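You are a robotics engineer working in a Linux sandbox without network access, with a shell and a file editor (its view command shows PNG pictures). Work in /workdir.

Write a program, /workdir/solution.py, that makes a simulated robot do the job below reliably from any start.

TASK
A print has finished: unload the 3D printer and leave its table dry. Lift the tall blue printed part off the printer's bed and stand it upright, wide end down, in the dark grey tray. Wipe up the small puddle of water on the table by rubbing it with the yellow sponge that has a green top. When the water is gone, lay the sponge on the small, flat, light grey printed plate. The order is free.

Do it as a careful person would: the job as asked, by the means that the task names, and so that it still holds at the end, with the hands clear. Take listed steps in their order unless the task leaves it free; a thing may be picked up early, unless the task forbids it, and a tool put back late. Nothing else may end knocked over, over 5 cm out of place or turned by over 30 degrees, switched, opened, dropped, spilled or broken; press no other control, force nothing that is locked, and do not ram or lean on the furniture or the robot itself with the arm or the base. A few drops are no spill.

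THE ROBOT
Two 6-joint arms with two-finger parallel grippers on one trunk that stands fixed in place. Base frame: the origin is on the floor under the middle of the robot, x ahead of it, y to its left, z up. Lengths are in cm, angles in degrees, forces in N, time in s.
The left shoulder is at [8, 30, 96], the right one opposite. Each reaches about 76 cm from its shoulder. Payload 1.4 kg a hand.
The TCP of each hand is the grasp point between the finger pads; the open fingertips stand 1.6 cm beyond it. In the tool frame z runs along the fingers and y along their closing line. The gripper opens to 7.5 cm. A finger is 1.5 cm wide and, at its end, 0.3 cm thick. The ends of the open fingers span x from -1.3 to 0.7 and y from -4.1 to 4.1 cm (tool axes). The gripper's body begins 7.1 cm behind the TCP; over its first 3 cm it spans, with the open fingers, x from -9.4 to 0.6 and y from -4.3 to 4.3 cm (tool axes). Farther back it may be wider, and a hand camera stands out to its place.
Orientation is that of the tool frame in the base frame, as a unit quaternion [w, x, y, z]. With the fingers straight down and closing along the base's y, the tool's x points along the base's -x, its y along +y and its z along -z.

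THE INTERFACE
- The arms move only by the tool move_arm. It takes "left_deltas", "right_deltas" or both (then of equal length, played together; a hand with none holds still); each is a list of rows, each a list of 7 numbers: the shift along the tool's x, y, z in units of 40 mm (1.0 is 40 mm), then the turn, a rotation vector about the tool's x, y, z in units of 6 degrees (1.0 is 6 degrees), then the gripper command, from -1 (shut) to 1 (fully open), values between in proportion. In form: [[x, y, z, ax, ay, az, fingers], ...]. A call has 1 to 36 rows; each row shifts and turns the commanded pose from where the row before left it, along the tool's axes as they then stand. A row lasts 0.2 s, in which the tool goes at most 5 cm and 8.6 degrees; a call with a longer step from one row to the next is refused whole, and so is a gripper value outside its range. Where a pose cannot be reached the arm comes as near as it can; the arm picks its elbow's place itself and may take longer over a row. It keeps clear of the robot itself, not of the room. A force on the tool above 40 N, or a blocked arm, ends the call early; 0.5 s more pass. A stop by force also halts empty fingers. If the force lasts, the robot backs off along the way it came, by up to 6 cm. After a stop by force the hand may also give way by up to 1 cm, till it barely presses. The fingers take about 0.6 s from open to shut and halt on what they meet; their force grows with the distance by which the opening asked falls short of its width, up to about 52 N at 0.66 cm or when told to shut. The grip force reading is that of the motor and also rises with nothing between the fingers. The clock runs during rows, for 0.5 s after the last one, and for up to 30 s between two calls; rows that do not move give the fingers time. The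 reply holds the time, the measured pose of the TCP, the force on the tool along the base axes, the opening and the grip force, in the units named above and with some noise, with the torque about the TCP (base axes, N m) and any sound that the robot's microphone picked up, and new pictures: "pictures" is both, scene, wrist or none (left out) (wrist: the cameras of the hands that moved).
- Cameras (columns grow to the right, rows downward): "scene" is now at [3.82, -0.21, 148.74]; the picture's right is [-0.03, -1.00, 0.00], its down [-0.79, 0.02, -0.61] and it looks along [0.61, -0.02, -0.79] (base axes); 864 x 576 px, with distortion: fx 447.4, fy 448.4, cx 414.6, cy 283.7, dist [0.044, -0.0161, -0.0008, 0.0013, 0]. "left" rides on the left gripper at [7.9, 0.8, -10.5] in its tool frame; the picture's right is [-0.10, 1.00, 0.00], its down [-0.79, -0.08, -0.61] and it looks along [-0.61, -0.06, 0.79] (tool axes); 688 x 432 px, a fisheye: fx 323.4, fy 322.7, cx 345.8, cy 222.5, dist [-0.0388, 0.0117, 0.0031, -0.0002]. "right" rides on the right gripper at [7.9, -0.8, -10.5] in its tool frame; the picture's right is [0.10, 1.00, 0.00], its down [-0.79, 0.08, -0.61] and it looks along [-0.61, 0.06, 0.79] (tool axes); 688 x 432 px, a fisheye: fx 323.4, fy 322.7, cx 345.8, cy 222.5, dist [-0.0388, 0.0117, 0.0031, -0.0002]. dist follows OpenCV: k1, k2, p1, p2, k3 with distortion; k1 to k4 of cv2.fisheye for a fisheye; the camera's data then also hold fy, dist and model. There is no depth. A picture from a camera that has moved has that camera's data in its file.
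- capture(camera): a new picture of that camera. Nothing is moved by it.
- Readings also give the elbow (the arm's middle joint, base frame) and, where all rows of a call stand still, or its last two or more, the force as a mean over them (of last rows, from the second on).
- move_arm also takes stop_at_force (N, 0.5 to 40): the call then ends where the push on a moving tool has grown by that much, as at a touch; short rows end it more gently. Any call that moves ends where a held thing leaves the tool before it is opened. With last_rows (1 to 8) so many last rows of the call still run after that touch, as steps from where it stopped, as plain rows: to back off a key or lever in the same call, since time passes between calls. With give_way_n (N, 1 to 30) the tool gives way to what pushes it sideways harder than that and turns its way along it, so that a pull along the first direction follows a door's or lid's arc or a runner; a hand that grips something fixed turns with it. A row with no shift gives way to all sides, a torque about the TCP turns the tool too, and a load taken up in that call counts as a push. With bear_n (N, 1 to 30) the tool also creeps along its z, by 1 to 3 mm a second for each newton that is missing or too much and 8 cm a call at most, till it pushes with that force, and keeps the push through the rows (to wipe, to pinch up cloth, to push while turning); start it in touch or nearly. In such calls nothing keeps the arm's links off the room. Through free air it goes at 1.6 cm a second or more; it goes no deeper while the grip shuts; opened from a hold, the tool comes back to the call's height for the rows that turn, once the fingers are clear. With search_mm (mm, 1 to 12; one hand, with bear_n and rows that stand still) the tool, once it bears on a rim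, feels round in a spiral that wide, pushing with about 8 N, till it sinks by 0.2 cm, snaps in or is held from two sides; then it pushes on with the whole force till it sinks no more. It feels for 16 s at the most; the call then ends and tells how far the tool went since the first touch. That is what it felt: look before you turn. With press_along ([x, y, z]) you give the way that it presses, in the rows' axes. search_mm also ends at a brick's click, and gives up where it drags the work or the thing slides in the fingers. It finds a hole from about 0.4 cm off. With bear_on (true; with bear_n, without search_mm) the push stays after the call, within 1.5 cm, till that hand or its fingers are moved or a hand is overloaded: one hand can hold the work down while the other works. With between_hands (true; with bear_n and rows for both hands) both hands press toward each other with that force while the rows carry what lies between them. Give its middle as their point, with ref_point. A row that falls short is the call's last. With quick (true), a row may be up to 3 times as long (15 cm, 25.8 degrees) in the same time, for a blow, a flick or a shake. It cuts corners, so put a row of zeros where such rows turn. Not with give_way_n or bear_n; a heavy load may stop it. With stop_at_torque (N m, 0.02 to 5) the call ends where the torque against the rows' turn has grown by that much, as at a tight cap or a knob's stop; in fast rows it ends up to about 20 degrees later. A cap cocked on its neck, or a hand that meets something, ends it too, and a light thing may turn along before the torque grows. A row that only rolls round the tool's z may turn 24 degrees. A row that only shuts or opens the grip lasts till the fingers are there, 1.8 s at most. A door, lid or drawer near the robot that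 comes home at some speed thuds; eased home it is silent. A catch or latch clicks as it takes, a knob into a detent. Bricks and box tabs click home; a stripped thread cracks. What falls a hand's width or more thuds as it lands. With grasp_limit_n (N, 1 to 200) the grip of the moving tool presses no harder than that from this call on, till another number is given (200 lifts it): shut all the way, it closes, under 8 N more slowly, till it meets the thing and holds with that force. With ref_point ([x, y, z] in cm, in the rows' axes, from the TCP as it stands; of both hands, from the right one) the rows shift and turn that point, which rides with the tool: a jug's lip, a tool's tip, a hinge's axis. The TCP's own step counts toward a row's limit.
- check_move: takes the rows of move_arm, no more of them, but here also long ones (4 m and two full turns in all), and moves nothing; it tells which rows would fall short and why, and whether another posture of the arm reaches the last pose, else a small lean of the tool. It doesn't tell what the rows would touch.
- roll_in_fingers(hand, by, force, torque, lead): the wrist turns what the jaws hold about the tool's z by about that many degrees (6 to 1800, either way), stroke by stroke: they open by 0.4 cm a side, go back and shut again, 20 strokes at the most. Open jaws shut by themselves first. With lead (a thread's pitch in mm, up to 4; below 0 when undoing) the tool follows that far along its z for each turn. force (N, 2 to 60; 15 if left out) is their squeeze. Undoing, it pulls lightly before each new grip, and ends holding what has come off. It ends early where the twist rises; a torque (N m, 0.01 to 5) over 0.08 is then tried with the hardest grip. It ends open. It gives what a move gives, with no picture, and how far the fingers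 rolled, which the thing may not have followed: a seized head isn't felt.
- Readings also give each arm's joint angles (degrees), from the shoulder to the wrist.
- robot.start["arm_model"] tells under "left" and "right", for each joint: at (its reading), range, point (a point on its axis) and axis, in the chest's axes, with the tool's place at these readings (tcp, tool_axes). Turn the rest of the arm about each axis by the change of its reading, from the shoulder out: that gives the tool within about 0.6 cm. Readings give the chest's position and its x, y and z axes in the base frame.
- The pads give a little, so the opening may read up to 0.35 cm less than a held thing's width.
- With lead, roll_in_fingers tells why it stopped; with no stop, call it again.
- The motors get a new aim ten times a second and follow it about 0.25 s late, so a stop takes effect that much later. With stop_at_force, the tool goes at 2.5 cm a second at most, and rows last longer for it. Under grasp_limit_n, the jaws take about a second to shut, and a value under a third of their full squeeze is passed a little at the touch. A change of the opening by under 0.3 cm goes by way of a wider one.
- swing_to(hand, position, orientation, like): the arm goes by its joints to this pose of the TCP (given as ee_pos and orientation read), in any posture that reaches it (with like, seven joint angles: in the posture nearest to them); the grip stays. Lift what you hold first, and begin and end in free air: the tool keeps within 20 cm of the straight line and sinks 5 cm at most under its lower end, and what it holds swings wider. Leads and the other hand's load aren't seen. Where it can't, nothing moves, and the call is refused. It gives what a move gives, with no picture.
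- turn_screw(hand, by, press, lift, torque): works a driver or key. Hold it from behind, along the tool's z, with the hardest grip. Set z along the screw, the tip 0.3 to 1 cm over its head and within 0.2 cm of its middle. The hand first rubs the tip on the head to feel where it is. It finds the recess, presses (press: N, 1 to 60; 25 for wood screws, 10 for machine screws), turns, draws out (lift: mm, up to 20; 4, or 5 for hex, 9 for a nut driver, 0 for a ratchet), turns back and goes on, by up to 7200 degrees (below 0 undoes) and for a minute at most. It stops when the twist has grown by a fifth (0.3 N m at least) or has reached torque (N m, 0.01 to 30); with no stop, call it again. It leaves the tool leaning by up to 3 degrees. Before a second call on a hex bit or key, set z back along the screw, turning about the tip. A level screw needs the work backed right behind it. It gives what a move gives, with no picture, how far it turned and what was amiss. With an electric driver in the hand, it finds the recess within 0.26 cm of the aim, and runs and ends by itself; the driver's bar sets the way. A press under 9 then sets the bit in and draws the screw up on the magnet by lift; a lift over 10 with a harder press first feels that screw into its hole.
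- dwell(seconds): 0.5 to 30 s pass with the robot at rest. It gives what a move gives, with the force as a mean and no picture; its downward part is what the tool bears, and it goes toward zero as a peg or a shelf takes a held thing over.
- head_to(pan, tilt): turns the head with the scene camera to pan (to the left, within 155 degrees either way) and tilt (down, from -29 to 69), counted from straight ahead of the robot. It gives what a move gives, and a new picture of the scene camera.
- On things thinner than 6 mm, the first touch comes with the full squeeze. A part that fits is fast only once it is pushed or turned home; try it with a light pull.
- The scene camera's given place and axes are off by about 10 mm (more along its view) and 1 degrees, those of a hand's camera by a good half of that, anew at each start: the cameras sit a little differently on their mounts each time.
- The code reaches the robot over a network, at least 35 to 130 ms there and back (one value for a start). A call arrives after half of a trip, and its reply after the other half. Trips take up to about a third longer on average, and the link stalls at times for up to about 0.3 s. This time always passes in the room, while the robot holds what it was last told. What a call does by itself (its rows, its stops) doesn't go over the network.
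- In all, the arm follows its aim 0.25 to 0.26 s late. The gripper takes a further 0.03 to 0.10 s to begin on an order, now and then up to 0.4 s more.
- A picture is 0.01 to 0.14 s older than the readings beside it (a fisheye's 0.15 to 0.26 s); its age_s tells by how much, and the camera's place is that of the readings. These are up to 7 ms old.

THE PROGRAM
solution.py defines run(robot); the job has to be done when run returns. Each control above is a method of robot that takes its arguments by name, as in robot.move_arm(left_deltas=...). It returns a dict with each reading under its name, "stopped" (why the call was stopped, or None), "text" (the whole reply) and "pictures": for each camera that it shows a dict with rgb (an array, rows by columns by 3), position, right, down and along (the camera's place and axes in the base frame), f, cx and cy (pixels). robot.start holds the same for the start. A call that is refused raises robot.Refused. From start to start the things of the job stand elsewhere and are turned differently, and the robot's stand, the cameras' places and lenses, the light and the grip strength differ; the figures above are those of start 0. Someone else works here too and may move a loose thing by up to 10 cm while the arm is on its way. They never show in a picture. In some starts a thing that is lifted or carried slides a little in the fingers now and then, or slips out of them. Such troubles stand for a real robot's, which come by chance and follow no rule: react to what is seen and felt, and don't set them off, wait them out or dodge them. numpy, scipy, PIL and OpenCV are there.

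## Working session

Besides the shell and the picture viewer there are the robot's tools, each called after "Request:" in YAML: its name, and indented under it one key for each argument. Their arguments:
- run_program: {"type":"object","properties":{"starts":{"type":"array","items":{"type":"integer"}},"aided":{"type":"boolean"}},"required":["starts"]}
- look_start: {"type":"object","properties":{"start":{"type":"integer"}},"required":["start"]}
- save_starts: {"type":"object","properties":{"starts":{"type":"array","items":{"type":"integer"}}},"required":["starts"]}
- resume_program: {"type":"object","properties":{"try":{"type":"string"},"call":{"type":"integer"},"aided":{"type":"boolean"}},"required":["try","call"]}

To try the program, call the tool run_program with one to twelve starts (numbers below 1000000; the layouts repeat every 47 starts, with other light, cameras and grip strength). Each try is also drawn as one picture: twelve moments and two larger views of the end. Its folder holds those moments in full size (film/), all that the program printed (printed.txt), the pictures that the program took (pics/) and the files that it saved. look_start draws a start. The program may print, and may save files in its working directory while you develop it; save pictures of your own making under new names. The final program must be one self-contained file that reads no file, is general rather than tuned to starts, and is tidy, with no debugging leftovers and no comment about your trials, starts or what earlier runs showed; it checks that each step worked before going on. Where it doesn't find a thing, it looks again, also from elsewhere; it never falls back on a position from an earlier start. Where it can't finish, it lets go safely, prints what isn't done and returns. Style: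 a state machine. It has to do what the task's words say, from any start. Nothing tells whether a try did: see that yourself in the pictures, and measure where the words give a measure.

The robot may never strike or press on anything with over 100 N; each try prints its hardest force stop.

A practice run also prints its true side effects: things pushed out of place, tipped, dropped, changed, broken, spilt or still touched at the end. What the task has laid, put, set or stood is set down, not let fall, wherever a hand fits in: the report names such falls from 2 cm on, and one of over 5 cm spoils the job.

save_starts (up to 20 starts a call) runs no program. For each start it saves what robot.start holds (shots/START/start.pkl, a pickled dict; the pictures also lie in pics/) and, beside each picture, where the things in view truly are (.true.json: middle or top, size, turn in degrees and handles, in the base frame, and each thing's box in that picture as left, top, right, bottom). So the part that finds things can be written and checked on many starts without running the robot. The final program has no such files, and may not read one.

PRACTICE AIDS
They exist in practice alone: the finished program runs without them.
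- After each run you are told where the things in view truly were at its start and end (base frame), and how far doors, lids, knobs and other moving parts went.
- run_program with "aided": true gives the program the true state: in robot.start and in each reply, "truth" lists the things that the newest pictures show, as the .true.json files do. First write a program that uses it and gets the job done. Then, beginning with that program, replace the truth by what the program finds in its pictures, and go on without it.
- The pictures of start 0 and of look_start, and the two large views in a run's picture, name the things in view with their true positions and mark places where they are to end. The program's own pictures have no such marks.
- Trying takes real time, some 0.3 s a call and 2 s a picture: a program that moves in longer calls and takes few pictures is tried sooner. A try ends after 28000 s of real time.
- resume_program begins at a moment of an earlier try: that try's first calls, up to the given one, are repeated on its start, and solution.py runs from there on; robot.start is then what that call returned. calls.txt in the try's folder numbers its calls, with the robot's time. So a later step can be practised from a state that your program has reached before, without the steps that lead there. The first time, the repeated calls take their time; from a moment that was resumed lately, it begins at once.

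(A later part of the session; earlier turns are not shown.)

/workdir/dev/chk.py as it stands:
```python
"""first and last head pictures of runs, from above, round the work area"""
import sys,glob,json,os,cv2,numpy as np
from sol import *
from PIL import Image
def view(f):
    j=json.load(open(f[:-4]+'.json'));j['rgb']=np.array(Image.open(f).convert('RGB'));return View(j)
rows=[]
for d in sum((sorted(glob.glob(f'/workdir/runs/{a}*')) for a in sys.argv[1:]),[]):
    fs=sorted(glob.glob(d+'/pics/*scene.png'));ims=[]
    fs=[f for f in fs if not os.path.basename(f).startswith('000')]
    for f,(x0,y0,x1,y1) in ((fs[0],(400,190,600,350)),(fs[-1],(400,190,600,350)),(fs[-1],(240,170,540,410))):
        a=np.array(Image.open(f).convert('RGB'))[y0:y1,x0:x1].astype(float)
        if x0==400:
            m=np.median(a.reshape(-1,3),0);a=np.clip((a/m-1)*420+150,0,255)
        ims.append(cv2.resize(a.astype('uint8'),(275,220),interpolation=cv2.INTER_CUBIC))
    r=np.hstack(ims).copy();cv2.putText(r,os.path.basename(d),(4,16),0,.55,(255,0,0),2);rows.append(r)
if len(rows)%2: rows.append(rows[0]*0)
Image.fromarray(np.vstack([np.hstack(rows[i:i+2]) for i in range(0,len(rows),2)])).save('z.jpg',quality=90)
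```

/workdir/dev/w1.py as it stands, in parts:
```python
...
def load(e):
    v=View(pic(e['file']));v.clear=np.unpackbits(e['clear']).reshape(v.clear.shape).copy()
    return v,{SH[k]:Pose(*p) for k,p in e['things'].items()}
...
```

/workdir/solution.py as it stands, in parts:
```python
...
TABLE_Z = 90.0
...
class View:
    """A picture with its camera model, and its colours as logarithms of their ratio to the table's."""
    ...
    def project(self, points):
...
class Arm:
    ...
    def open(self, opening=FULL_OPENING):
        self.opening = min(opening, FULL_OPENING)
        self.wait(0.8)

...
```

```bash
cd /workdir && cp solution.py dev/probe_wipe.py && cp dev/final_v6.py solution.py && cd dev && find /workdir/runs/064_* -name '*.pkl' && cat > zz.py <<'E'
from sp3 import *
rows=[]
for f in sorted(glob.glob('/workdir/runs/064_*/**/shots.pkl',recursive=True)):
    ims=[]
    for k,(label,p,c) in enumerate(pickle.load(open(f,'rb'))):
        rgb=p['rgb'];v=View({**p,'rgb':rgb.astype('uint8')})
        xs=np.arange(10,-10,-0.066)
        if '678318' in f: c=c+[4,0,0]
        P=np.stack(np.broadcast_arrays(c[0]+xs[:,None],c[1]+xs[None,:],TABLE_Z),-1);px=v.project(P).astype(np.float32)
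        g=cv2.GaussianBlur(cv2.remap(rgb,px[...,0],px[...,1],cv2.INTER_CUBIC),(0,0),2.0).mean(2);m=np.median(g[g>30])
        a=np.dstack([np.clip((g/m-1)*(400 if k==0 else 2200)+140,0,255).astype('uint8')]*3).copy()
        cv2.putText(a,f.split('/')[3][9:]+' '+label,(4,16),0,.55,(255,0,0),2);ims.append(a)
    rows.append(np.hstack(ims))
Image.fromarray(np.vstack(rows)).save('z2.jpg',quality=94)
E
python3 zz.py
```

```text
/workdir/runs/064_start209455/shots.pkl
/workdir/runs/064_start350510/shots.pkl
/workdir/runs/064_start678318/shots.pkl
```

View /workdir/dev/z2.jpg

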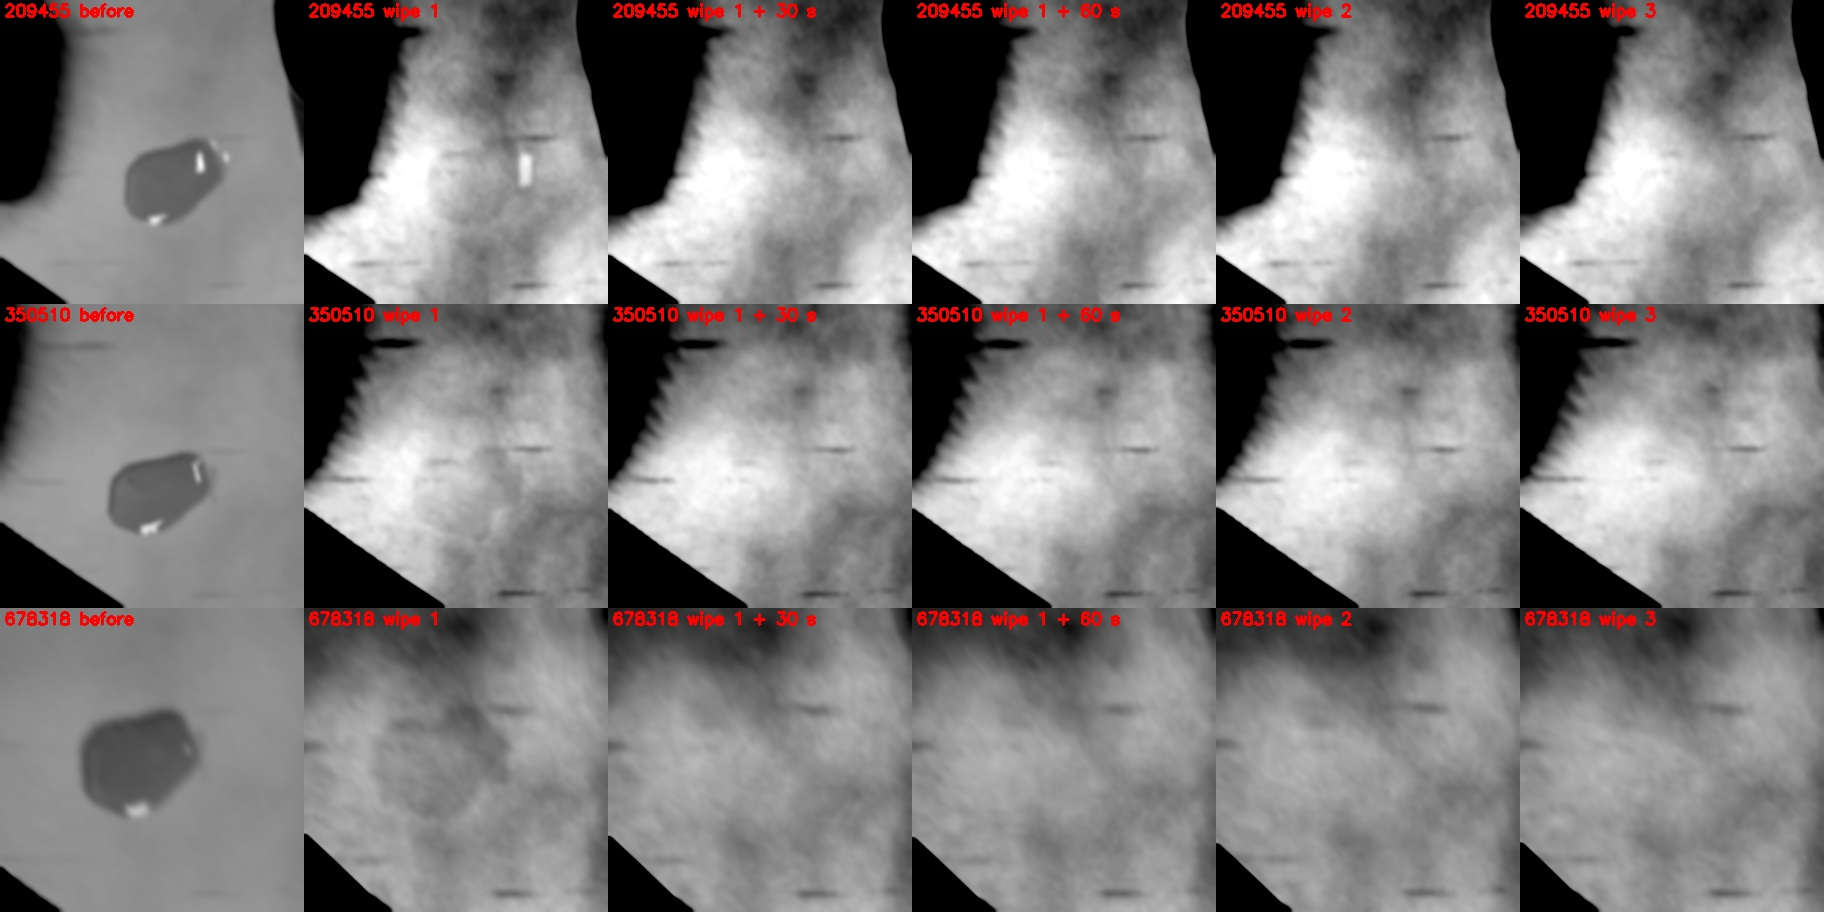

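```bash
cd /workdir && cmp solution.py runs/061_start606085/solution.py && echo "final restored"; for s in 804417 132986 467203 919358 288641 53712 695074 371829 944506 610237 157960 826193; do ls -d runs/*_start$s shots/$s 2>/dev/null; echo -n "$s:$((s%47)) "; done
```

```text
final restored
804417:12 132986:23 467203:23 919358:38 288641:14 53712:38 695074:38 371829:12 944506:41 610237:36 157960:40 826193:27 
```

Request:
run_program:
  starts: [804417,132986,467210,919358,288641,53720,695085,371835,944506,610237,157972,826193]

```text
start 804417: the program ran to its end; ended at 193 s after 115 calls; force stops 0; side effects: none; picture: runs/065_start804417/film.png
truly, at the start (base frame, cm): blue printed part middle [81.0, 28.9, 105.8], turned -90.0 degrees; finished parts tray middle [67.5, 12.5, 91.4], turned 89.0 degrees; sponge middle [49.7, -28.5, 91.6]; grey printed plate middle [49.9, 3.2, 90.7], turned 57.0 degrees; hex key middle [65.0, 39.0, 90.2], turned -78.0 degrees; scrap tub middle [68.0, -32.0, 93.5], turned -90.0 degrees; pliers middle [47.2, 64.9, 90.8], turned -90.0 degrees
truly, at the end (base frame, cm): blue printed part middle [67.7, 12.7, 97.3], turned -95.0 degrees; finished parts tray middle [67.5, 12.5, 91.4], turned 89.0 degrees; sponge middle [49.8, 3.1, 93.0]; grey printed plate middle [50.0, 3.3, 90.7], turned 57.0 degrees; pliers middle [47.2, 64.9, 90.8], turned -90.0 degrees; bed cleaner spray trigger middle [65.5, -61.7, 108.0], turned to -0.0 degrees (shut 0.0, open 20.0)
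truly, parts that move: bed cleaner spray trigger turns from 0 (shut) to 20 (open) degrees: -0 at the start, -0 to -0 on the way, -0 at the end; print bed slides from 0 (shut) to 170 (open) mm: 170 at the start, 170 to 170 on the way, 170 at the end; head cable chain slides from 0 (shut) to 55 (open) mm: 0 at the start, 0 to 0 on the way, 0 at the end; print key slides from 0 (shut) to 3 (open) mm: -0 at the start, -0 to -0 on the way, -0 at the end; printer gantry slides from 0 (shut) to 168 (open) mm: 0 at the start, 0 to 0.1 on the way, 0.1 at the end; heat key slides from 0 (shut) to 3 (open) mm: -0 at the start, -0 to -0 on the way, -0 at the end; bed key slides from 0 (shut) to 3 (open) mm: -0 at the start, -0 to -0 on the way, -0 at the end; bed cable chain slides from 0 (shut) to 85 (open) mm: 85 at the start, 85 to 85 on the way, 85 at the end
The job is done.

start 132986: the program ran to its end; ended at 169 s after 106 calls; force stops 0; side effects: none; picture: runs/065_start132986/film.png
truly, at the start (base frame, cm): blue printed part middle [76.0, 18.9, 105.8], turned -90.0 degrees; finished parts tray middle [59.2, -5.7, 91.4], turned 81.0 degrees; sponge middle [41.0, -48.4, 91.6]; grey printed plate middle [43.1, -3.8, 90.7], turned 166.0 degrees; pliers middle [42.2, 54.9, 90.8], turned -90.0 degrees; hex key middle [60.0, 29.0, 90.2], turned -78.0 degrees; printed test cube middle [63.5, 46.0, 91.0], turned 21.0 degrees; printed gear middle [60.0, 55.0, 90.8], turned -90.0 degrees; scrap tub middle [63.0, -42.0, 93.5], turned -90.0 degrees; bed cleaner spray middle [62.0, -69.0, 101.2], turned 60.0 degrees; bed cleaner spray trigger middle [60.5, -71.7, 108.0], turned to -0.0 degrees (shut 0.0, open 20.0)
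truly, at the end (base frame, cm): blue printed part middle [59.6, -5.6, 97.3], turned -115.0 degrees; finished parts tray middle [59.2, -5.7, 91.4], turned 81.0 degrees; sponge middle [43.3, -3.4, 93.0]; grey printed plate middle [43.1, -3.8, 90.7], turned 166.0 degrees; pliers middle [42.2, 54.9, 90.8], turned -90.0 degrees; printed gear middle [60.0, 55.0, 90.8], turned -90.0 degrees; bed cleaner spray trigger middle [60.5, -71.7, 108.0], turned to -0.0 degrees (shut 0.0, open 20.0); failed print middle [59.1, 72.2, 91.3], turned -16.0 degrees; bed cleaner spray middle [62.0, -69.0, 101.2], turned 60.0 degrees
truly, parts that move: bed cleaner spray trigger turns from 0 (shut) to 20 (open) degrees: -0 at the start, -0 to -0 on the way, -0 at the end; print bed slides from 0 (shut) to 170 (open) mm: 170 at the start, 170 to 170 on the way, 170 at the end; head cable chain slides from 0 (shut) to 55 (open) mm: 0 at the start, 0 to 0 on the way, 0 at the end; printer gantry slides from 0 (shut) to 168 (open) mm: 0 at the start, 0 to 0.1 on the way, 0.1 at the end; print key slides from 0 (shut) to 3 (open) mm: -0 at the start, -0 to -0 on the way, -0 at the end; heat key slides from 0 (shut) to 3 (open) mm: -0 at the start, -0 to -0 on the way, -0 at the end; bed cable chain slides from 0 (shut) to 85 (open) mm: 85 at the start, 85 to 85 on the way, 85 at the end; bed key slides from 0 (shut) to 3 (open) mm: -0 at the start, -0 to -0 on the way, -0 at the end
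The job is done.

start 467210: the program ran to its end; ended at 186 s after 115 calls; force stops 0; side effects: none; picture: runs/065_start467210/film.png
truly, at the start (base frame, cm): blue printed part middle [76.0, 28.9, 105.8], turned -90.0 degrees; finished parts tray middle [56.5, 3.0, 91.4], turned -119.0 degrees; sponge middle [45.8, -39.7, 91.6]; grey printed plate middle [39.1, 10.4, 90.7], turned 95.0 degrees; hex key middle [60.0, 39.0, 90.2], turned -78.0 degrees; pliers middle [42.2, 64.9, 90.8], turned -90.0 degrees; bed cleaner spray trigger middle [60.5, -61.7, 108.0], turned to -0.0 degrees (shut 0.0, open 20.0); bed cleaner spray middle [62.0, -59.0, 101.2], turned 60.0 degrees; scrap tub middle [63.0, -32.0, 93.5], turned -90.0 degrees; printed test cube middle [63.5, 56.0, 91.0], turned 21.0 degrees
truly, at the end (base frame, cm): blue printed part middle [56.6, 2.7, 97.3], turned -128.0 degrees; finished parts tray middle [56.5, 3.0, 91.4], turned -119.0 degrees; sponge middle [39.6, 10.3, 93.0]; grey printed plate middle [39.2, 10.5, 90.7], turned 95.0 degrees; pliers middle [42.2, 64.9, 90.8], turned -90.0 degrees; bed cleaner spray trigger middle [60.5, -61.7, 108.0], turned to -0.0 degrees (shut 0.0, open 20.0); bed cleaner spray middle [62.0, -59.0, 101.2], turned 60.0 degrees; printed gear middle [60.0, 65.0, 90.8], turned -90.0 degrees; printed test cube middle [63.5, 56.0, 91.0], turned 21.0 degrees; hex key middle [60.0, 39.0, 90.2], turned -78.0 degrees
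truly, parts that move: bed cleaner spray trigger turns from 0 (shut) to 20 (open) degrees: -0 at the start, -0 to -0 on the way, -0 at the end; print bed slides from 0 (shut) to 170 (open) mm: 170 at the start, 170 to 170 on the way, 170 at the end; print key slides from 0 (shut) to 3 (open) mm: -0 at the start, -0 to -0 on the way, -0 at the end; head cable chain slides from 0 (shut) to 55 (open) mm: 0 at the start, 0 to 0 on the way, 0 at the end; heat key slides from 0 (shut) to 3 (open) mm: -0 at the start, -0 to -0 on the way, -0 at the end; bed key slides from 0 (shut) to 3 (open) mm: -0 at the start, -0 to -0 on the way, -0 at the end; printer power switch turns from -14 (shut) to 14 (open) degrees: 14 at the start, 14 to 14 on the way, 14 at the end; printer gantry slides from 0 (shut) to 168 (open) mm: 0 at the start, 0 to 0.1 on the way, 0.1 at the end
The job is done.

start 919358: the program ran to its end; ended at 193 s after 121 calls; force stops 0; side effects: none; picture: runs/065_start919358/film.png
truly, at the start (base frame, cm): blue printed part middle [81.0, 28.9, 105.8], turned -90.0 degrees; finished parts tray middle [65.7, 9.6, 91.4], turned -86.0 degrees; sponge middle [54.7, -36.2, 91.6]; grey printed plate middle [44.6, -5.0, 90.7], turned -47.0 degrees; hex key middle [65.0, 39.0, 90.2], turned -78.0 degrees; scrap tub middle [68.0, -32.0, 93.5], turned -90.0 degrees; pliers middle [47.2, 64.9, 90.8], turned -90.0 degrees
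truly, at the end (base frame, cm): blue printed part middle [65.5, 9.5, 97.3], turned -110.0 degrees; finished parts tray middle [65.7, 9.6, 91.4], turned -86.0 degrees; sponge middle [44.8, -4.9, 93.0]; grey printed plate middle [44.6, -5.0, 90.7], turned -47.0 degrees; pliers middle [47.2, 64.9, 90.8], turned -90.0 degrees
truly, parts that move: bed cleaner spray trigger turns from 0 (shut) to 20 (open) degrees: -0 at the start, -0 to -0 on the way, -0 at the end; print bed slides from 0 (shut) to 170 (open) mm: 170 at the start, 170 to 170 on the way, 170 at the end; print key slides from 0 (shut) to 3 (open) mm: -0 at the start, -0 to -0 on the way, -0 at the end; heat key slides from 0 (shut) to 3 (open) mm: -0 at the start, -0 to -0 on the way, -0 at the end; head cable chain slides from 0 (shut) to 55 (open) mm: 0 at the start, 0 to 0 on the way, 0 at the end; bed key slides from 0 (shut) to 3 (open) mm: -0 at the start, -0 to -0 on the way, -0 at the end; printer power switch turns from -14 (shut) to 14 (open) degrees: 14 at the start, 14 to 14 on the way, 14 at the end; stop key slides from 0 (shut) to 3 (open) mm: -0 at the start, -0 to -0 on the way, -0 at the end
The job is done.

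start 288641: the program ran to its end; ended at 190 s after 114 calls; force stops 0; side effects: none; picture: runs/065_start288641/film.png
truly, at the start (base frame, cm): blue printed part middle [81.0, 28.9, 105.8], turned -90.0 degrees; finished parts tray middle [65.8, 14.5, 91.4], turned 103.0 degrees; sponge middle [45.3, -30.8, 91.6]; grey printed plate middle [42.0, -0.9, 90.7], turned -112.0 degrees; hex key middle [65.0, 39.0, 90.2], turned -78.0 degrees; scrap tub middle [68.0, -32.0, 93.5], turned -90.0 degrees; pliers middle [47.2, 64.9, 90.8], turned -90.0 degrees
truly, at the end (base frame, cm): blue printed part middle [66.0, 14.2, 97.3], turned -91.0 degrees; finished parts tray middle [65.8, 14.5, 91.4], turned 103.0 degrees; sponge middle [42.2, -0.3, 93.0]; grey printed plate middle [42.1, -0.8, 90.7], turned -112.0 degrees; pliers middle [47.2, 64.9, 90.8], turned -90.0 degrees
truly, parts that move: bed cleaner spray trigger turns from 0 (shut) to 20 (open) degrees: -0 at the start, -0 to -0 on the way, -0 at the end; print bed slides from 0 (shut) to 170 (open) mm: 170 at the start, 170 to 170 on the way, 170 at the end; head cable chain slides from 0 (shut) to 55 (open) mm: 0 at the start, 0 to 0 on the way, 0 at the end; print key slides from 0 (shut) to 3 (open) mm: -0 at the start, -0 to -0 on the way, -0 at the end; heat key slides from 0 (shut) to 3 (open) mm: -0 at the start, -0 to -0 on the way, -0 at the end; bed key slides from 0 (shut) to 3 (open) mm: -0 at the start, -0 to -0 on the way, -0 at the end; printer gantry slides from 0 (shut) to 168 (open) mm: 0 at the start, 0 to 0.1 on the way, 0.1 at the end; printer power switch turns from -14 (shut) to 14 (open) degrees: 14 at the start, 14 to 14 on the way, 14 at the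 end
The job is done.

start 53720: the program ran to its end; ended at 181 s after 114 calls; force stops 0; side effects: none; picture: runs/065_start53720/film.png
truly, at the start (base frame, cm): blue printed part middle [76.0, 33.9, 105.8], turned -90.0 degrees; finished parts tray middle [58.3, 14.6, 91.4], turned -174.0 degrees; sponge middle [50.5, -36.7, 91.6]; grey printed plate middle [39.4, 3.8, 90.7], turned -178.0 degrees; hex key middle [60.0, 44.0, 90.2], turned -78.0 degrees; bed cleaner spray trigger middle [60.5, -56.7, 108.0], turned to -0.0 degrees (shut 0.0, open 20.0); bed cleaner spray middle [62.0, -54.0, 101.2], turned 60.0 degrees; pliers middle [42.2, 69.9, 90.8], turned -90.0 degrees
truly, at the end (base frame, cm): blue printed part middle [59.0, 14.6, 97.3], turned -120.0 degrees; finished parts tray middle [58.3, 14.6, 91.4], turned -174.0 degrees; sponge middle [39.5, 3.9, 93.0]; grey printed plate middle [39.4, 3.8, 90.7], turned -178.0 degrees; pliers middle [42.2, 69.9, 90.8], turned -90.0 degrees; bed cleaner spray trigger middle [60.5, -56.7, 108.0], turned to -0.0 degrees (shut 0.0, open 20.0); bed cleaner spray middle [62.0, -54.0, 101.2], turned 60.0 degrees; printed gear middle [60.0, 70.0, 90.8], turned -90.0 degrees; hex key middle [60.0, 44.0, 90.2], turned -78.0 degrees
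truly, parts that move: bed cleaner spray trigger turns from 0 (shut) to 20 (open) degrees: -0 at the start, -0 to -0 on the way, -0 at the end; heat key slides from 0 (shut) to 3 (open) mm: -0 at the start, -0 to -0 on the way, -0 at the end; print key slides from 0 (shut) to 3 (open) mm: -0 at the start, -0 to -0 on the way, -0 at the end; bed key slides from 0 (shut) to 3 (open) mm: -0 at the start, -0 to -0 on the way, -0 at the end; printer power switch turns from -14 (shut) to 14 (open) degrees: 14 at the start, 14 to 14 on the way, 14 at the end; print bed slides from 0 (shut) to 170 (open) mm: 170 at the start, 170 to 170 on the way, 170 at the end; head cable chain slides from 0 (shut) to 55 (open) mm: 0 at the start, 0 to 0 on the way, 0 at the end; printer gantry slides from 0 (shut) to 168 (open) mm: 0 at the start, 0 to 0.1 on the way, 0.1 at the end
The job is done.

start 695085: the program ran to its end; ended at 181 s after 106 calls; force stops 0; side effects: none; picture: runs/065_start695085/film.png
truly, at the start (base frame, cm): blue printed part middle [76.0, 33.9, 105.8], turned -90.0 degrees; finished parts tray middle [57.6, 20.9, 91.4], turned 133.0 degrees; sponge middle [36.5, -21.7, 91.6]; grey printed plate middle [36.8, 16.3, 90.7], turned 99.0 degrees; hex key middle [60.0, 44.0, 90.2], turned -78.0 degrees; bed cleaner spray trigger middle [60.5, -56.7, 108.0], turned to -0.0 degrees (shut 0.0, open 20.0); bed cleaner spray middle [62.0, -54.0, 101.2], turned 60.0 degrees; pliers middle [42.2, 69.9, 90.8], turned -90.0 degrees; scrap tub middle [63.0, -27.0, 93.5], turned -90.0 degrees; heat key middle [70.4, 9.3, 103.0], slid to -0.0 (shut 0.0, open 0.3); print key middle [70.4, 9.3, 106.1], slid to -0.0 (shut 0.0, open 0.3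)
truly, at the end (base frame, cm): blue printed part middle [57.2, 22.6, 97.3], turned -132.0 degrees; finished parts tray middle [57.6, 20.9, 91.4], turned 132.0 degrees; sponge middle [37.0, 16.3, 93.0]; grey printed plate middle [36.9, 16.4, 90.7], turned 99.0 degrees; pliers middle [42.2, 69.9, 90.8], turned -90.0 degrees; bed cleaner spray trigger middle [60.5, -56.7, 108.0], turned to -0.0 degrees (shut 0.0, open 20.0); bed cleaner spray middle [62.0, -54.0, 101.2], turned 60.0 degrees; hex key middle [60.0, 44.0, 90.2], turned -78.0 degrees; printed gear middle [60.0, 70.0, 90.8], turned -90.0 degrees; printed test cube middle [63.5, 61.0, 91.0], turned 21.0 degrees
truly, parts that move: bed cleaner spray trigger turns from 0 (shut) to 20 (open) degrees: -0 at the start, -0 to -0 on the way, -0 at the end; heat key slides from 0 (shut) to 3 (open) mm: -0 at the start, -0 to -0 on the way, -0 at the end; print key slides from 0 (shut) to 3 (open) mm: -0 at the start, -0 to -0 on the way, -0 at the end; bed key slides from 0 (shut) to 3 (open) mm: -0 at the start, -0 to -0 on the way, -0 at the end; printer power switch turns from -14 (shut) to 14 (open) degrees: 14 at the start, 14 to 14 on the way, 14 at the end; print bed slides from 0 (shut) to 170 (open) mm: 170 at the start, 170 to 170 on the way, 170 at the end; head cable chain slides from 0 (shut) to 55 (open) mm: 0 at the start, 0 to 0 on the way, 0 at the end; printer gantry slides from 0 (shut) to 168 (open) mm: 0 at the start, 0 to 0.1 on the way, 0.1 at the end
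The job is done.

start 371835: the program ran to its end; ended at 225 s after 131 calls; force stops 0; side effects: none; picture: runs/065_start371835/film.png
truly, at the start (base frame, cm): blue printed part middle [81.0, 18.9, 105.8], turned -90.0 degrees; finished parts tray middle [63.1, -10.6, 91.4], turned -169.0 degrees; sponge middle [39.6, -45.2, 91.6]; grey printed plate middle [43.0, -22.4, 90.7], turned 102.0 degrees; pliers middle [47.2, 54.9, 90.8], turned -90.0 degrees; hex key middle [65.0, 29.0, 90.2], turned -78.0 degrees; scrap tub middle [68.0, -42.0, 93.5], turned -90.0 degrees; printed test cube middle [68.5, 46.0, 91.0], turned 21.0 degrees; printed gear middle [65.0, 55.0, 90.8], turned -90.0 degrees
truly, at the end (base frame, cm): blue printed part middle [63.0, -10.1, 97.3], turned -146.0 degrees; finished parts tray middle [62.9, -10.3, 91.4], turned -171.0 degrees; sponge middle [43.4, -22.0, 93.0]; grey printed plate middle [43.0, -22.4, 90.7], turned 102.0 degrees; pliers middle [47.2, 54.9, 90.8], turned -90.0 degrees
truly, parts that move: print bed slides from 0 (shut) to 170 (open) mm: 170 at the start, 170 to 170 on the way, 170 at the end; head cable chain slides from 0 (shut) to 55 (open) mm: 0 at the start, 0 to 0 on the way, 0 at the end; printer gantry slides from 0 (shut) to 168 (open) mm: 0 at the start, 0 to 0.1 on the way, 0.1 at the end; print key slides from 0 (shut) to 3 (open) mm: -0 at the start, -0 to -0 on the way, -0 at the end; heat key slides from 0 (shut) to 3 (open) mm: -0 at the start, -0 to -0 on the way, -0 at the end; bed key slides from 0 (shut) to 3 (open) mm: -0 at the start, -0 to -0 on the way, -0 at the end; bed cable chain slides from 0 (shut) to 85 (open) mm: 85 at the start, 85 to 85 on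 the way, 85 at the end; printer power switch turns from -14 (shut) to 14 (open) degrees: 14 at the start, 14 to 14 on the way, 14 at the end
The job is done.

start 944506: the program ran to its end; ended at 225 s after 149 calls; force stops 1, the hardest at 40 N; side effects: none; picture: runs/065_start944506/film.png
truly, at the start (base frame, cm): blue printed part middle [81.0, 28.9, 105.8], turned -90.0 degrees; finished parts tray middle [61.4, 14.6, 91.4], turned 71.0 degrees; sponge middle [41.0, -19.1, 91.6]; grey printed plate middle [39.8, 10.2, 90.7], turned -165.0 degrees; scrap tub middle [68.0, -32.0, 93.5], turned -90.0 degrees; hex key middle [65.0, 39.0, 90.2], turned -78.0 degrees; pliers middle [47.2, 64.9, 90.8], turned -90.0 degrees
truly, at the end (base frame, cm): blue printed part middle [61.3, 14.9, 97.3], turned -118.0 degrees; finished parts tray middle [61.4, 14.6, 91.4], turned 71.0 degrees; sponge middle [39.9, 10.0, 93.0]; grey printed plate middle [39.8, 10.2, 90.7], turned -165.0 degrees; pliers middle [47.2, 64.9, 90.8], turned -90.0 degrees
truly, parts that move: bed cleaner spray trigger turns from 0 (shut) to 20 (open) degrees: -0 at the start, -0 to -0 on the way, -0 at the end; print bed slides from 0 (shut) to 170 (open) mm: 170 at the start, 170 to 170 on the way, 170 at the end; print key slides from 0 (shut) to 3 (open) mm: -0 at the start, -0 to -0 on the way, -0 at the end; heat key slides from 0 (shut) to 3 (open) mm: -0 at the start, -0 to -0 on the way, -0 at the end; bed key slides from 0 (shut) to 3 (open) mm: -0 at the start, -0 to -0 on the way, -0 at the end; head cable chain slides from 0 (shut) to 55 (open) mm: 0 at the start, 0 to 0 on the way, 0 at the end; printer power switch turns from -14 (shut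) to 14 (open) degrees: 14 at the start, 14 to 14 on the way, 14 at the end; stop key slides from 0 (shut) to 3 (open) mm: -0 at the start, -0 to -0 on the way, -0 at the end
APPROACH_PART failed: the left arm stopped: stopped in row 16 (left hand): the force on the tool passed its limit at 40 N (the readings are from after the stop); the commanded pose is now the measured one
The job is done.

start 610237: the program ran to its end; ended at 177 s after 113 calls; force stops 0; side effects: none; picture: runs/065_start610237/film.png
truly, at the start (base frame, cm): blue printed part middle [76.0, 33.9, 105.8], turned -90.0 degrees; finished parts tray middle [56.2, 17.1, 91.4], turned 52.0 degrees; sponge middle [49.8, -36.4, 91.6]; grey printed plate middle [35.5, 13.4, 90.7], turned 172.0 degrees; hex key middle [60.0, 44.0, 90.2], turned -78.0 degrees; bed cleaner spray trigger middle [60.5, -56.7, 108.0], turned to -0.0 degrees (shut 0.0, open 20.0); bed cleaner spray middle [62.0, -54.0, 101.2], turned 60.0 degrees; pliers middle [42.2, 69.9, 90.8], turned -90.0 degrees; scrap tub middle [63.0, -27.0, 93.5], turned -90.0 degrees; heat key middle [70.4, 9.3, 103.0], slid to -0.0 (shut 0.0, open 0.3)
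truly, at the end (base frame, cm): blue printed part middle [55.7, 16.9, 97.3], turned -117.0 degrees; finished parts tray middle [56.2, 17.1, 91.4], turned 52.0 degrees; sponge middle [35.7, 13.2, 93.0]; grey printed plate middle [35.6, 13.5, 90.7], turned 172.0 degrees; pliers middle [42.2, 69.9, 90.8], turned -90.0 degrees; bed cleaner spray trigger middle [60.5, -56.7, 108.0], turned to -0.0 degrees (shut 0.0, open 20.0); bed cleaner spray middle [62.0, -54.0, 101.2], turned 60.0 degrees; hex key middle [60.0, 44.0, 90.2], turned -78.0 degrees; printed gear middle [60.0, 70.0, 90.8], turned -90.0 degrees; printed test cube middle [63.5, 61.0, 91.0], turned 21.0 degrees
truly, parts that move: bed cleaner spray trigger turns from 0 (shut) to 20 (open) degrees: -0 at the start, -0 to -0 on the way, -0 at the end; heat key slides from 0 (shut) to 3 (open) mm: -0 at the start, -0 to -0 on the way, -0 at the end; print key slides from 0 (shut) to 3 (open) mm: -0 at the start, -0 to -0 on the way, -0 at the end; bed key slides from 0 (shut) to 3 (open) mm: -0 at the start, -0 to -0 on the way, -0 at the end; printer power switch turns from -14 (shut) to 14 (open) degrees: 14 at the start, 14 to 14 on the way, 14 at the end; print bed slides from 0 (shut) to 170 (open) mm: 170 at the start, 170 to 170 on the way, 170 at the end; head cable chain slides from 0 (shut) to 55 (open) mm: 0 at the start, 0 to 0 on the way, 0 at the end; stop key slides from 0 (shut) to 3 (open) mm: -0 at the start, -0 to -0 on the way, -0 at the end
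The job is done.

start 157972: the program ran to its end; ended at 171 s after 106 calls; force stops 0; side effects: none; picture: runs/065_start157972/film.png
truly, at the start (base frame, cm): blue printed part middle [76.0, 33.9, 105.8], turned -90.0 degrees; finished parts tray middle [58.6, 26.1, 91.4], turned -108.0 degrees; sponge middle [48.4, -37.6, 91.6]; grey printed plate middle [40.4, 3.0, 90.7], turned -174.0 degrees; hex key middle [60.0, 44.0, 90.2], turned -78.0 degrees; bed cleaner spray trigger middle [60.5, -56.7, 108.0], turned to -0.0 degrees (shut 0.0, open 20.0); bed cleaner spray middle [62.0, -54.0, 101.2], turned 60.0 degrees; pliers middle [42.2, 69.9, 90.8], turned -90.0 degrees; heat key middle [70.4, 9.3, 103.0], slid to -0.0 (shut 0.0, open 0.3)
truly, at the end (base frame, cm): blue printed part middle [59.0, 26.5, 97.3], turned -107.0 degrees; finished parts tray middle [58.6, 26.1, 91.4], turned -108.0 degrees; sponge middle [40.9, 3.5, 93.0]; grey printed plate middle [40.5, 3.1, 90.7], turned -174.0 degrees; pliers middle [42.2, 69.9, 90.8], turned -90.0 degrees; bed cleaner spray trigger middle [60.5, -56.7, 108.0], turned to -0.0 degrees (shut 0.0, open 20.0); bed cleaner spray middle [62.0, -54.0, 101.2], turned 60.0 degrees; hex key middle [60.0, 44.0, 90.2], turned -78.0 degrees; printed gear middle [60.0, 70.0, 90.8], turned -90.0 degrees; printed test cube middle [63.5, 61.0, 91.0], turned 21.0 degrees
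truly, parts that move: bed cleaner spray trigger turns from 0 (shut) to 20 (open) degrees: -0 at the start, -0 to -0 on the way, -0 at the end; heat key slides from 0 (shut) to 3 (open) mm: -0 at the start, -0 to -0 on the way, -0 at the end; print key slides from 0 (shut) to 3 (open) mm: -0 at the start, -0 to -0 on the way, -0 at the end; bed key slides from 0 (shut) to 3 (open) mm: -0 at the start, -0 to -0 on the way, -0 at the end; printer power switch turns from -14 (shut) to 14 (open) degrees: 14 at the start, 14 to 14 on the way, 14 at the end; print bed slides from 0 (shut) to 170 (open) mm: 170 at the start, 170 to 170 on the way, 170 at the end; head cable chain slides from 0 (shut) to 55 (open) mm: 0 at the start, 0 to 0 on the way, 0 at the end; stop key slides from 0 (shut) to 3 (open) mm: -0 at the start, -0 to -0 on the way, -0 at the end
The job is done.

start 826193: the program ran to its end; ended at 208 s after 128 calls; force stops 0; side effects: none; picture: runs/065_start826193/film.png
truly, at the start (base frame, cm): blue printed part middle [76.0, 33.9, 105.8], turned -90.0 degrees; finished parts tray middle [56.6, 12.7, 91.4], turned 132.0 degrees; sponge middle [49.7, -31.1, 91.6]; grey printed plate middle [41.6, -7.9, 90.7], turned 85.0 degrees; hex key middle [60.0, 44.0, 90.2], turned -78.0 degrees; bed cleaner spray trigger middle [60.5, -56.7, 108.0], turned to -0.0 degrees (shut 0.0, open 20.0); bed cleaner spray middle [62.0, -54.0, 101.2], turned 60.0 degrees; pliers middle [42.2, 69.9, 90.8], turned -90.0 degrees; scrap tub middle [63.0, -27.0, 93.5], turned -90.0 degrees; heat key middle [70.4, 9.3, 103.0], slid to -0.0 (shut 0.0, open 0.3)
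truly, at the end (base frame, cm): blue printed part middle [55.8, 14.1, 97.3], turned -130.0 degrees; finished parts tray middle [56.6, 12.7, 91.4], turned 132.0 degrees; sponge middle [42.1, -7.8, 93.0]; grey printed plate middle [41.6, -7.9, 90.7], turned 85.0 degrees; pliers middle [42.2, 69.9, 90.8], turned -90.0 degrees; bed cleaner spray trigger middle [60.5, -56.7, 108.0], turned to -0.0 degrees (shut 0.0, open 20.0); bed cleaner spray middle [62.0, -54.0, 101.2], turned 60.0 degrees; hex key middle [60.0, 44.0, 90.2], turned -78.0 degrees; printed gear middle [60.0, 70.0, 90.8], turned -90.0 degrees; printed test cube middle [63.5, 61.0, 91.0], turned 21.0 degrees
truly, parts that move: bed cleaner spray trigger turns from 0 (shut) to 20 (open) degrees: -0 at the start, -0 to -0 on the way, -0 at the end; heat key slides from 0 (shut) to 3 (open) mm: -0 at the start, -0 to -0 on the way, -0 at the end; bed key slides from 0 (shut) to 3 (open) mm: -0 at the start, -0 to -0 on the way, -0 at the end; print key slides from 0 (shut) to 3 (open) mm: -0 at the start, -0 to -0 on the way, -0 at the end; printer power switch turns from -14 (shut) to 14 (open) degrees: 14 at the start, 14 to 14 on the way, 14 at the end; print bed slides from 0 (shut) to 170 (open) mm: 170 at the start, 170 to 170 on the way, 170 at the end; head cable chain slides from 0 (shut) to 55 (open) mm: 0 at the start, 0 to 0 on the way, 0 at the end; printer gantry slides from 0 (shut) to 168 (open) mm: 0 at the start, 0 to 0.1 on the way, 0.1 at the end
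The job is done.
```

```bash
cd /workdir && cmp solution.py dev/final_v6.py && cmp solution.py runs/065_start944506/solution.py && echo "final in place"; cd dev; python3 sp3.py 065; python3 chk.py 065_; cat /workdir/runs/065_*/printed.txt | sort | uniq -c; sed -n 1,36p /workdir/runs/065_start944506/calls.txt | cut -c1-160; ls /workdir/runs/065_start944506/pics | grep png | tr '\n' ' '
```

```text
final in place
      1 APPROACH_PART failed: the left arm stopped: stopped in row 16 (left hand): the force on the tool passed its limit at 40 N (the readings are from after the stop); the commanded pose is now the measured one
     12 The job is done.
1 0.8 s move_arm
2 1.6 s move_arm
3 2.3 s move_arm
4 3.2 s move_arm
5 3.9 s move_arm
6 4.7 s move_arm
7 5.5 s move_arm
8 6.3 s move_arm
9 7.2 s move_arm
10 8.0 s move_arm
11 8.8 s move_arm
12 9.5 s move_arm
13 10.3 s move_arm
14 11.2 s move_arm
15 12.0 s move_arm
16 14.2 s move_arm
17 15.2 s move_arm
18 15.9 s move_arm
19 17.3 s move_arm
20 18.1 s move_arm
21 18.9 s move_arm
22 19.7 s move_arm
23 22.1 s move_arm
24 23.2 s head_to
25 24.7 s move_arm
26 25.4 s move_arm
27 26.3 s move_arm
28 27.1 s move_arm
29 30.8 s move_arm
30 32.5 s move_arm
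31 34.3 s move_arm
32 35.7 s move_arm
33 36.8 s move_arm
34 38.8 s move_arm
35 41.6 s move_arm
36 42.6 s head_to
000_left.png 000_right.png 000_scene.png 003_left.png 006_left.png 010_left.png 013_left.png 017_left.png 020_right.png 023_right.png 027_scene.png 041_scene.png 045_left.png 049_left.png 051_left.png 055_left.png 060_left.png 064_left.png 069_left.png 071_scene.png 076_left.png 077_scene.png 099_scene.png 101_right.png 105_right.png 113_right.png 116_right.png 118_scene.png 145_right.png 146_scene.png 148_right.png 169_right.png 171_right.png 175_scene.png 
```

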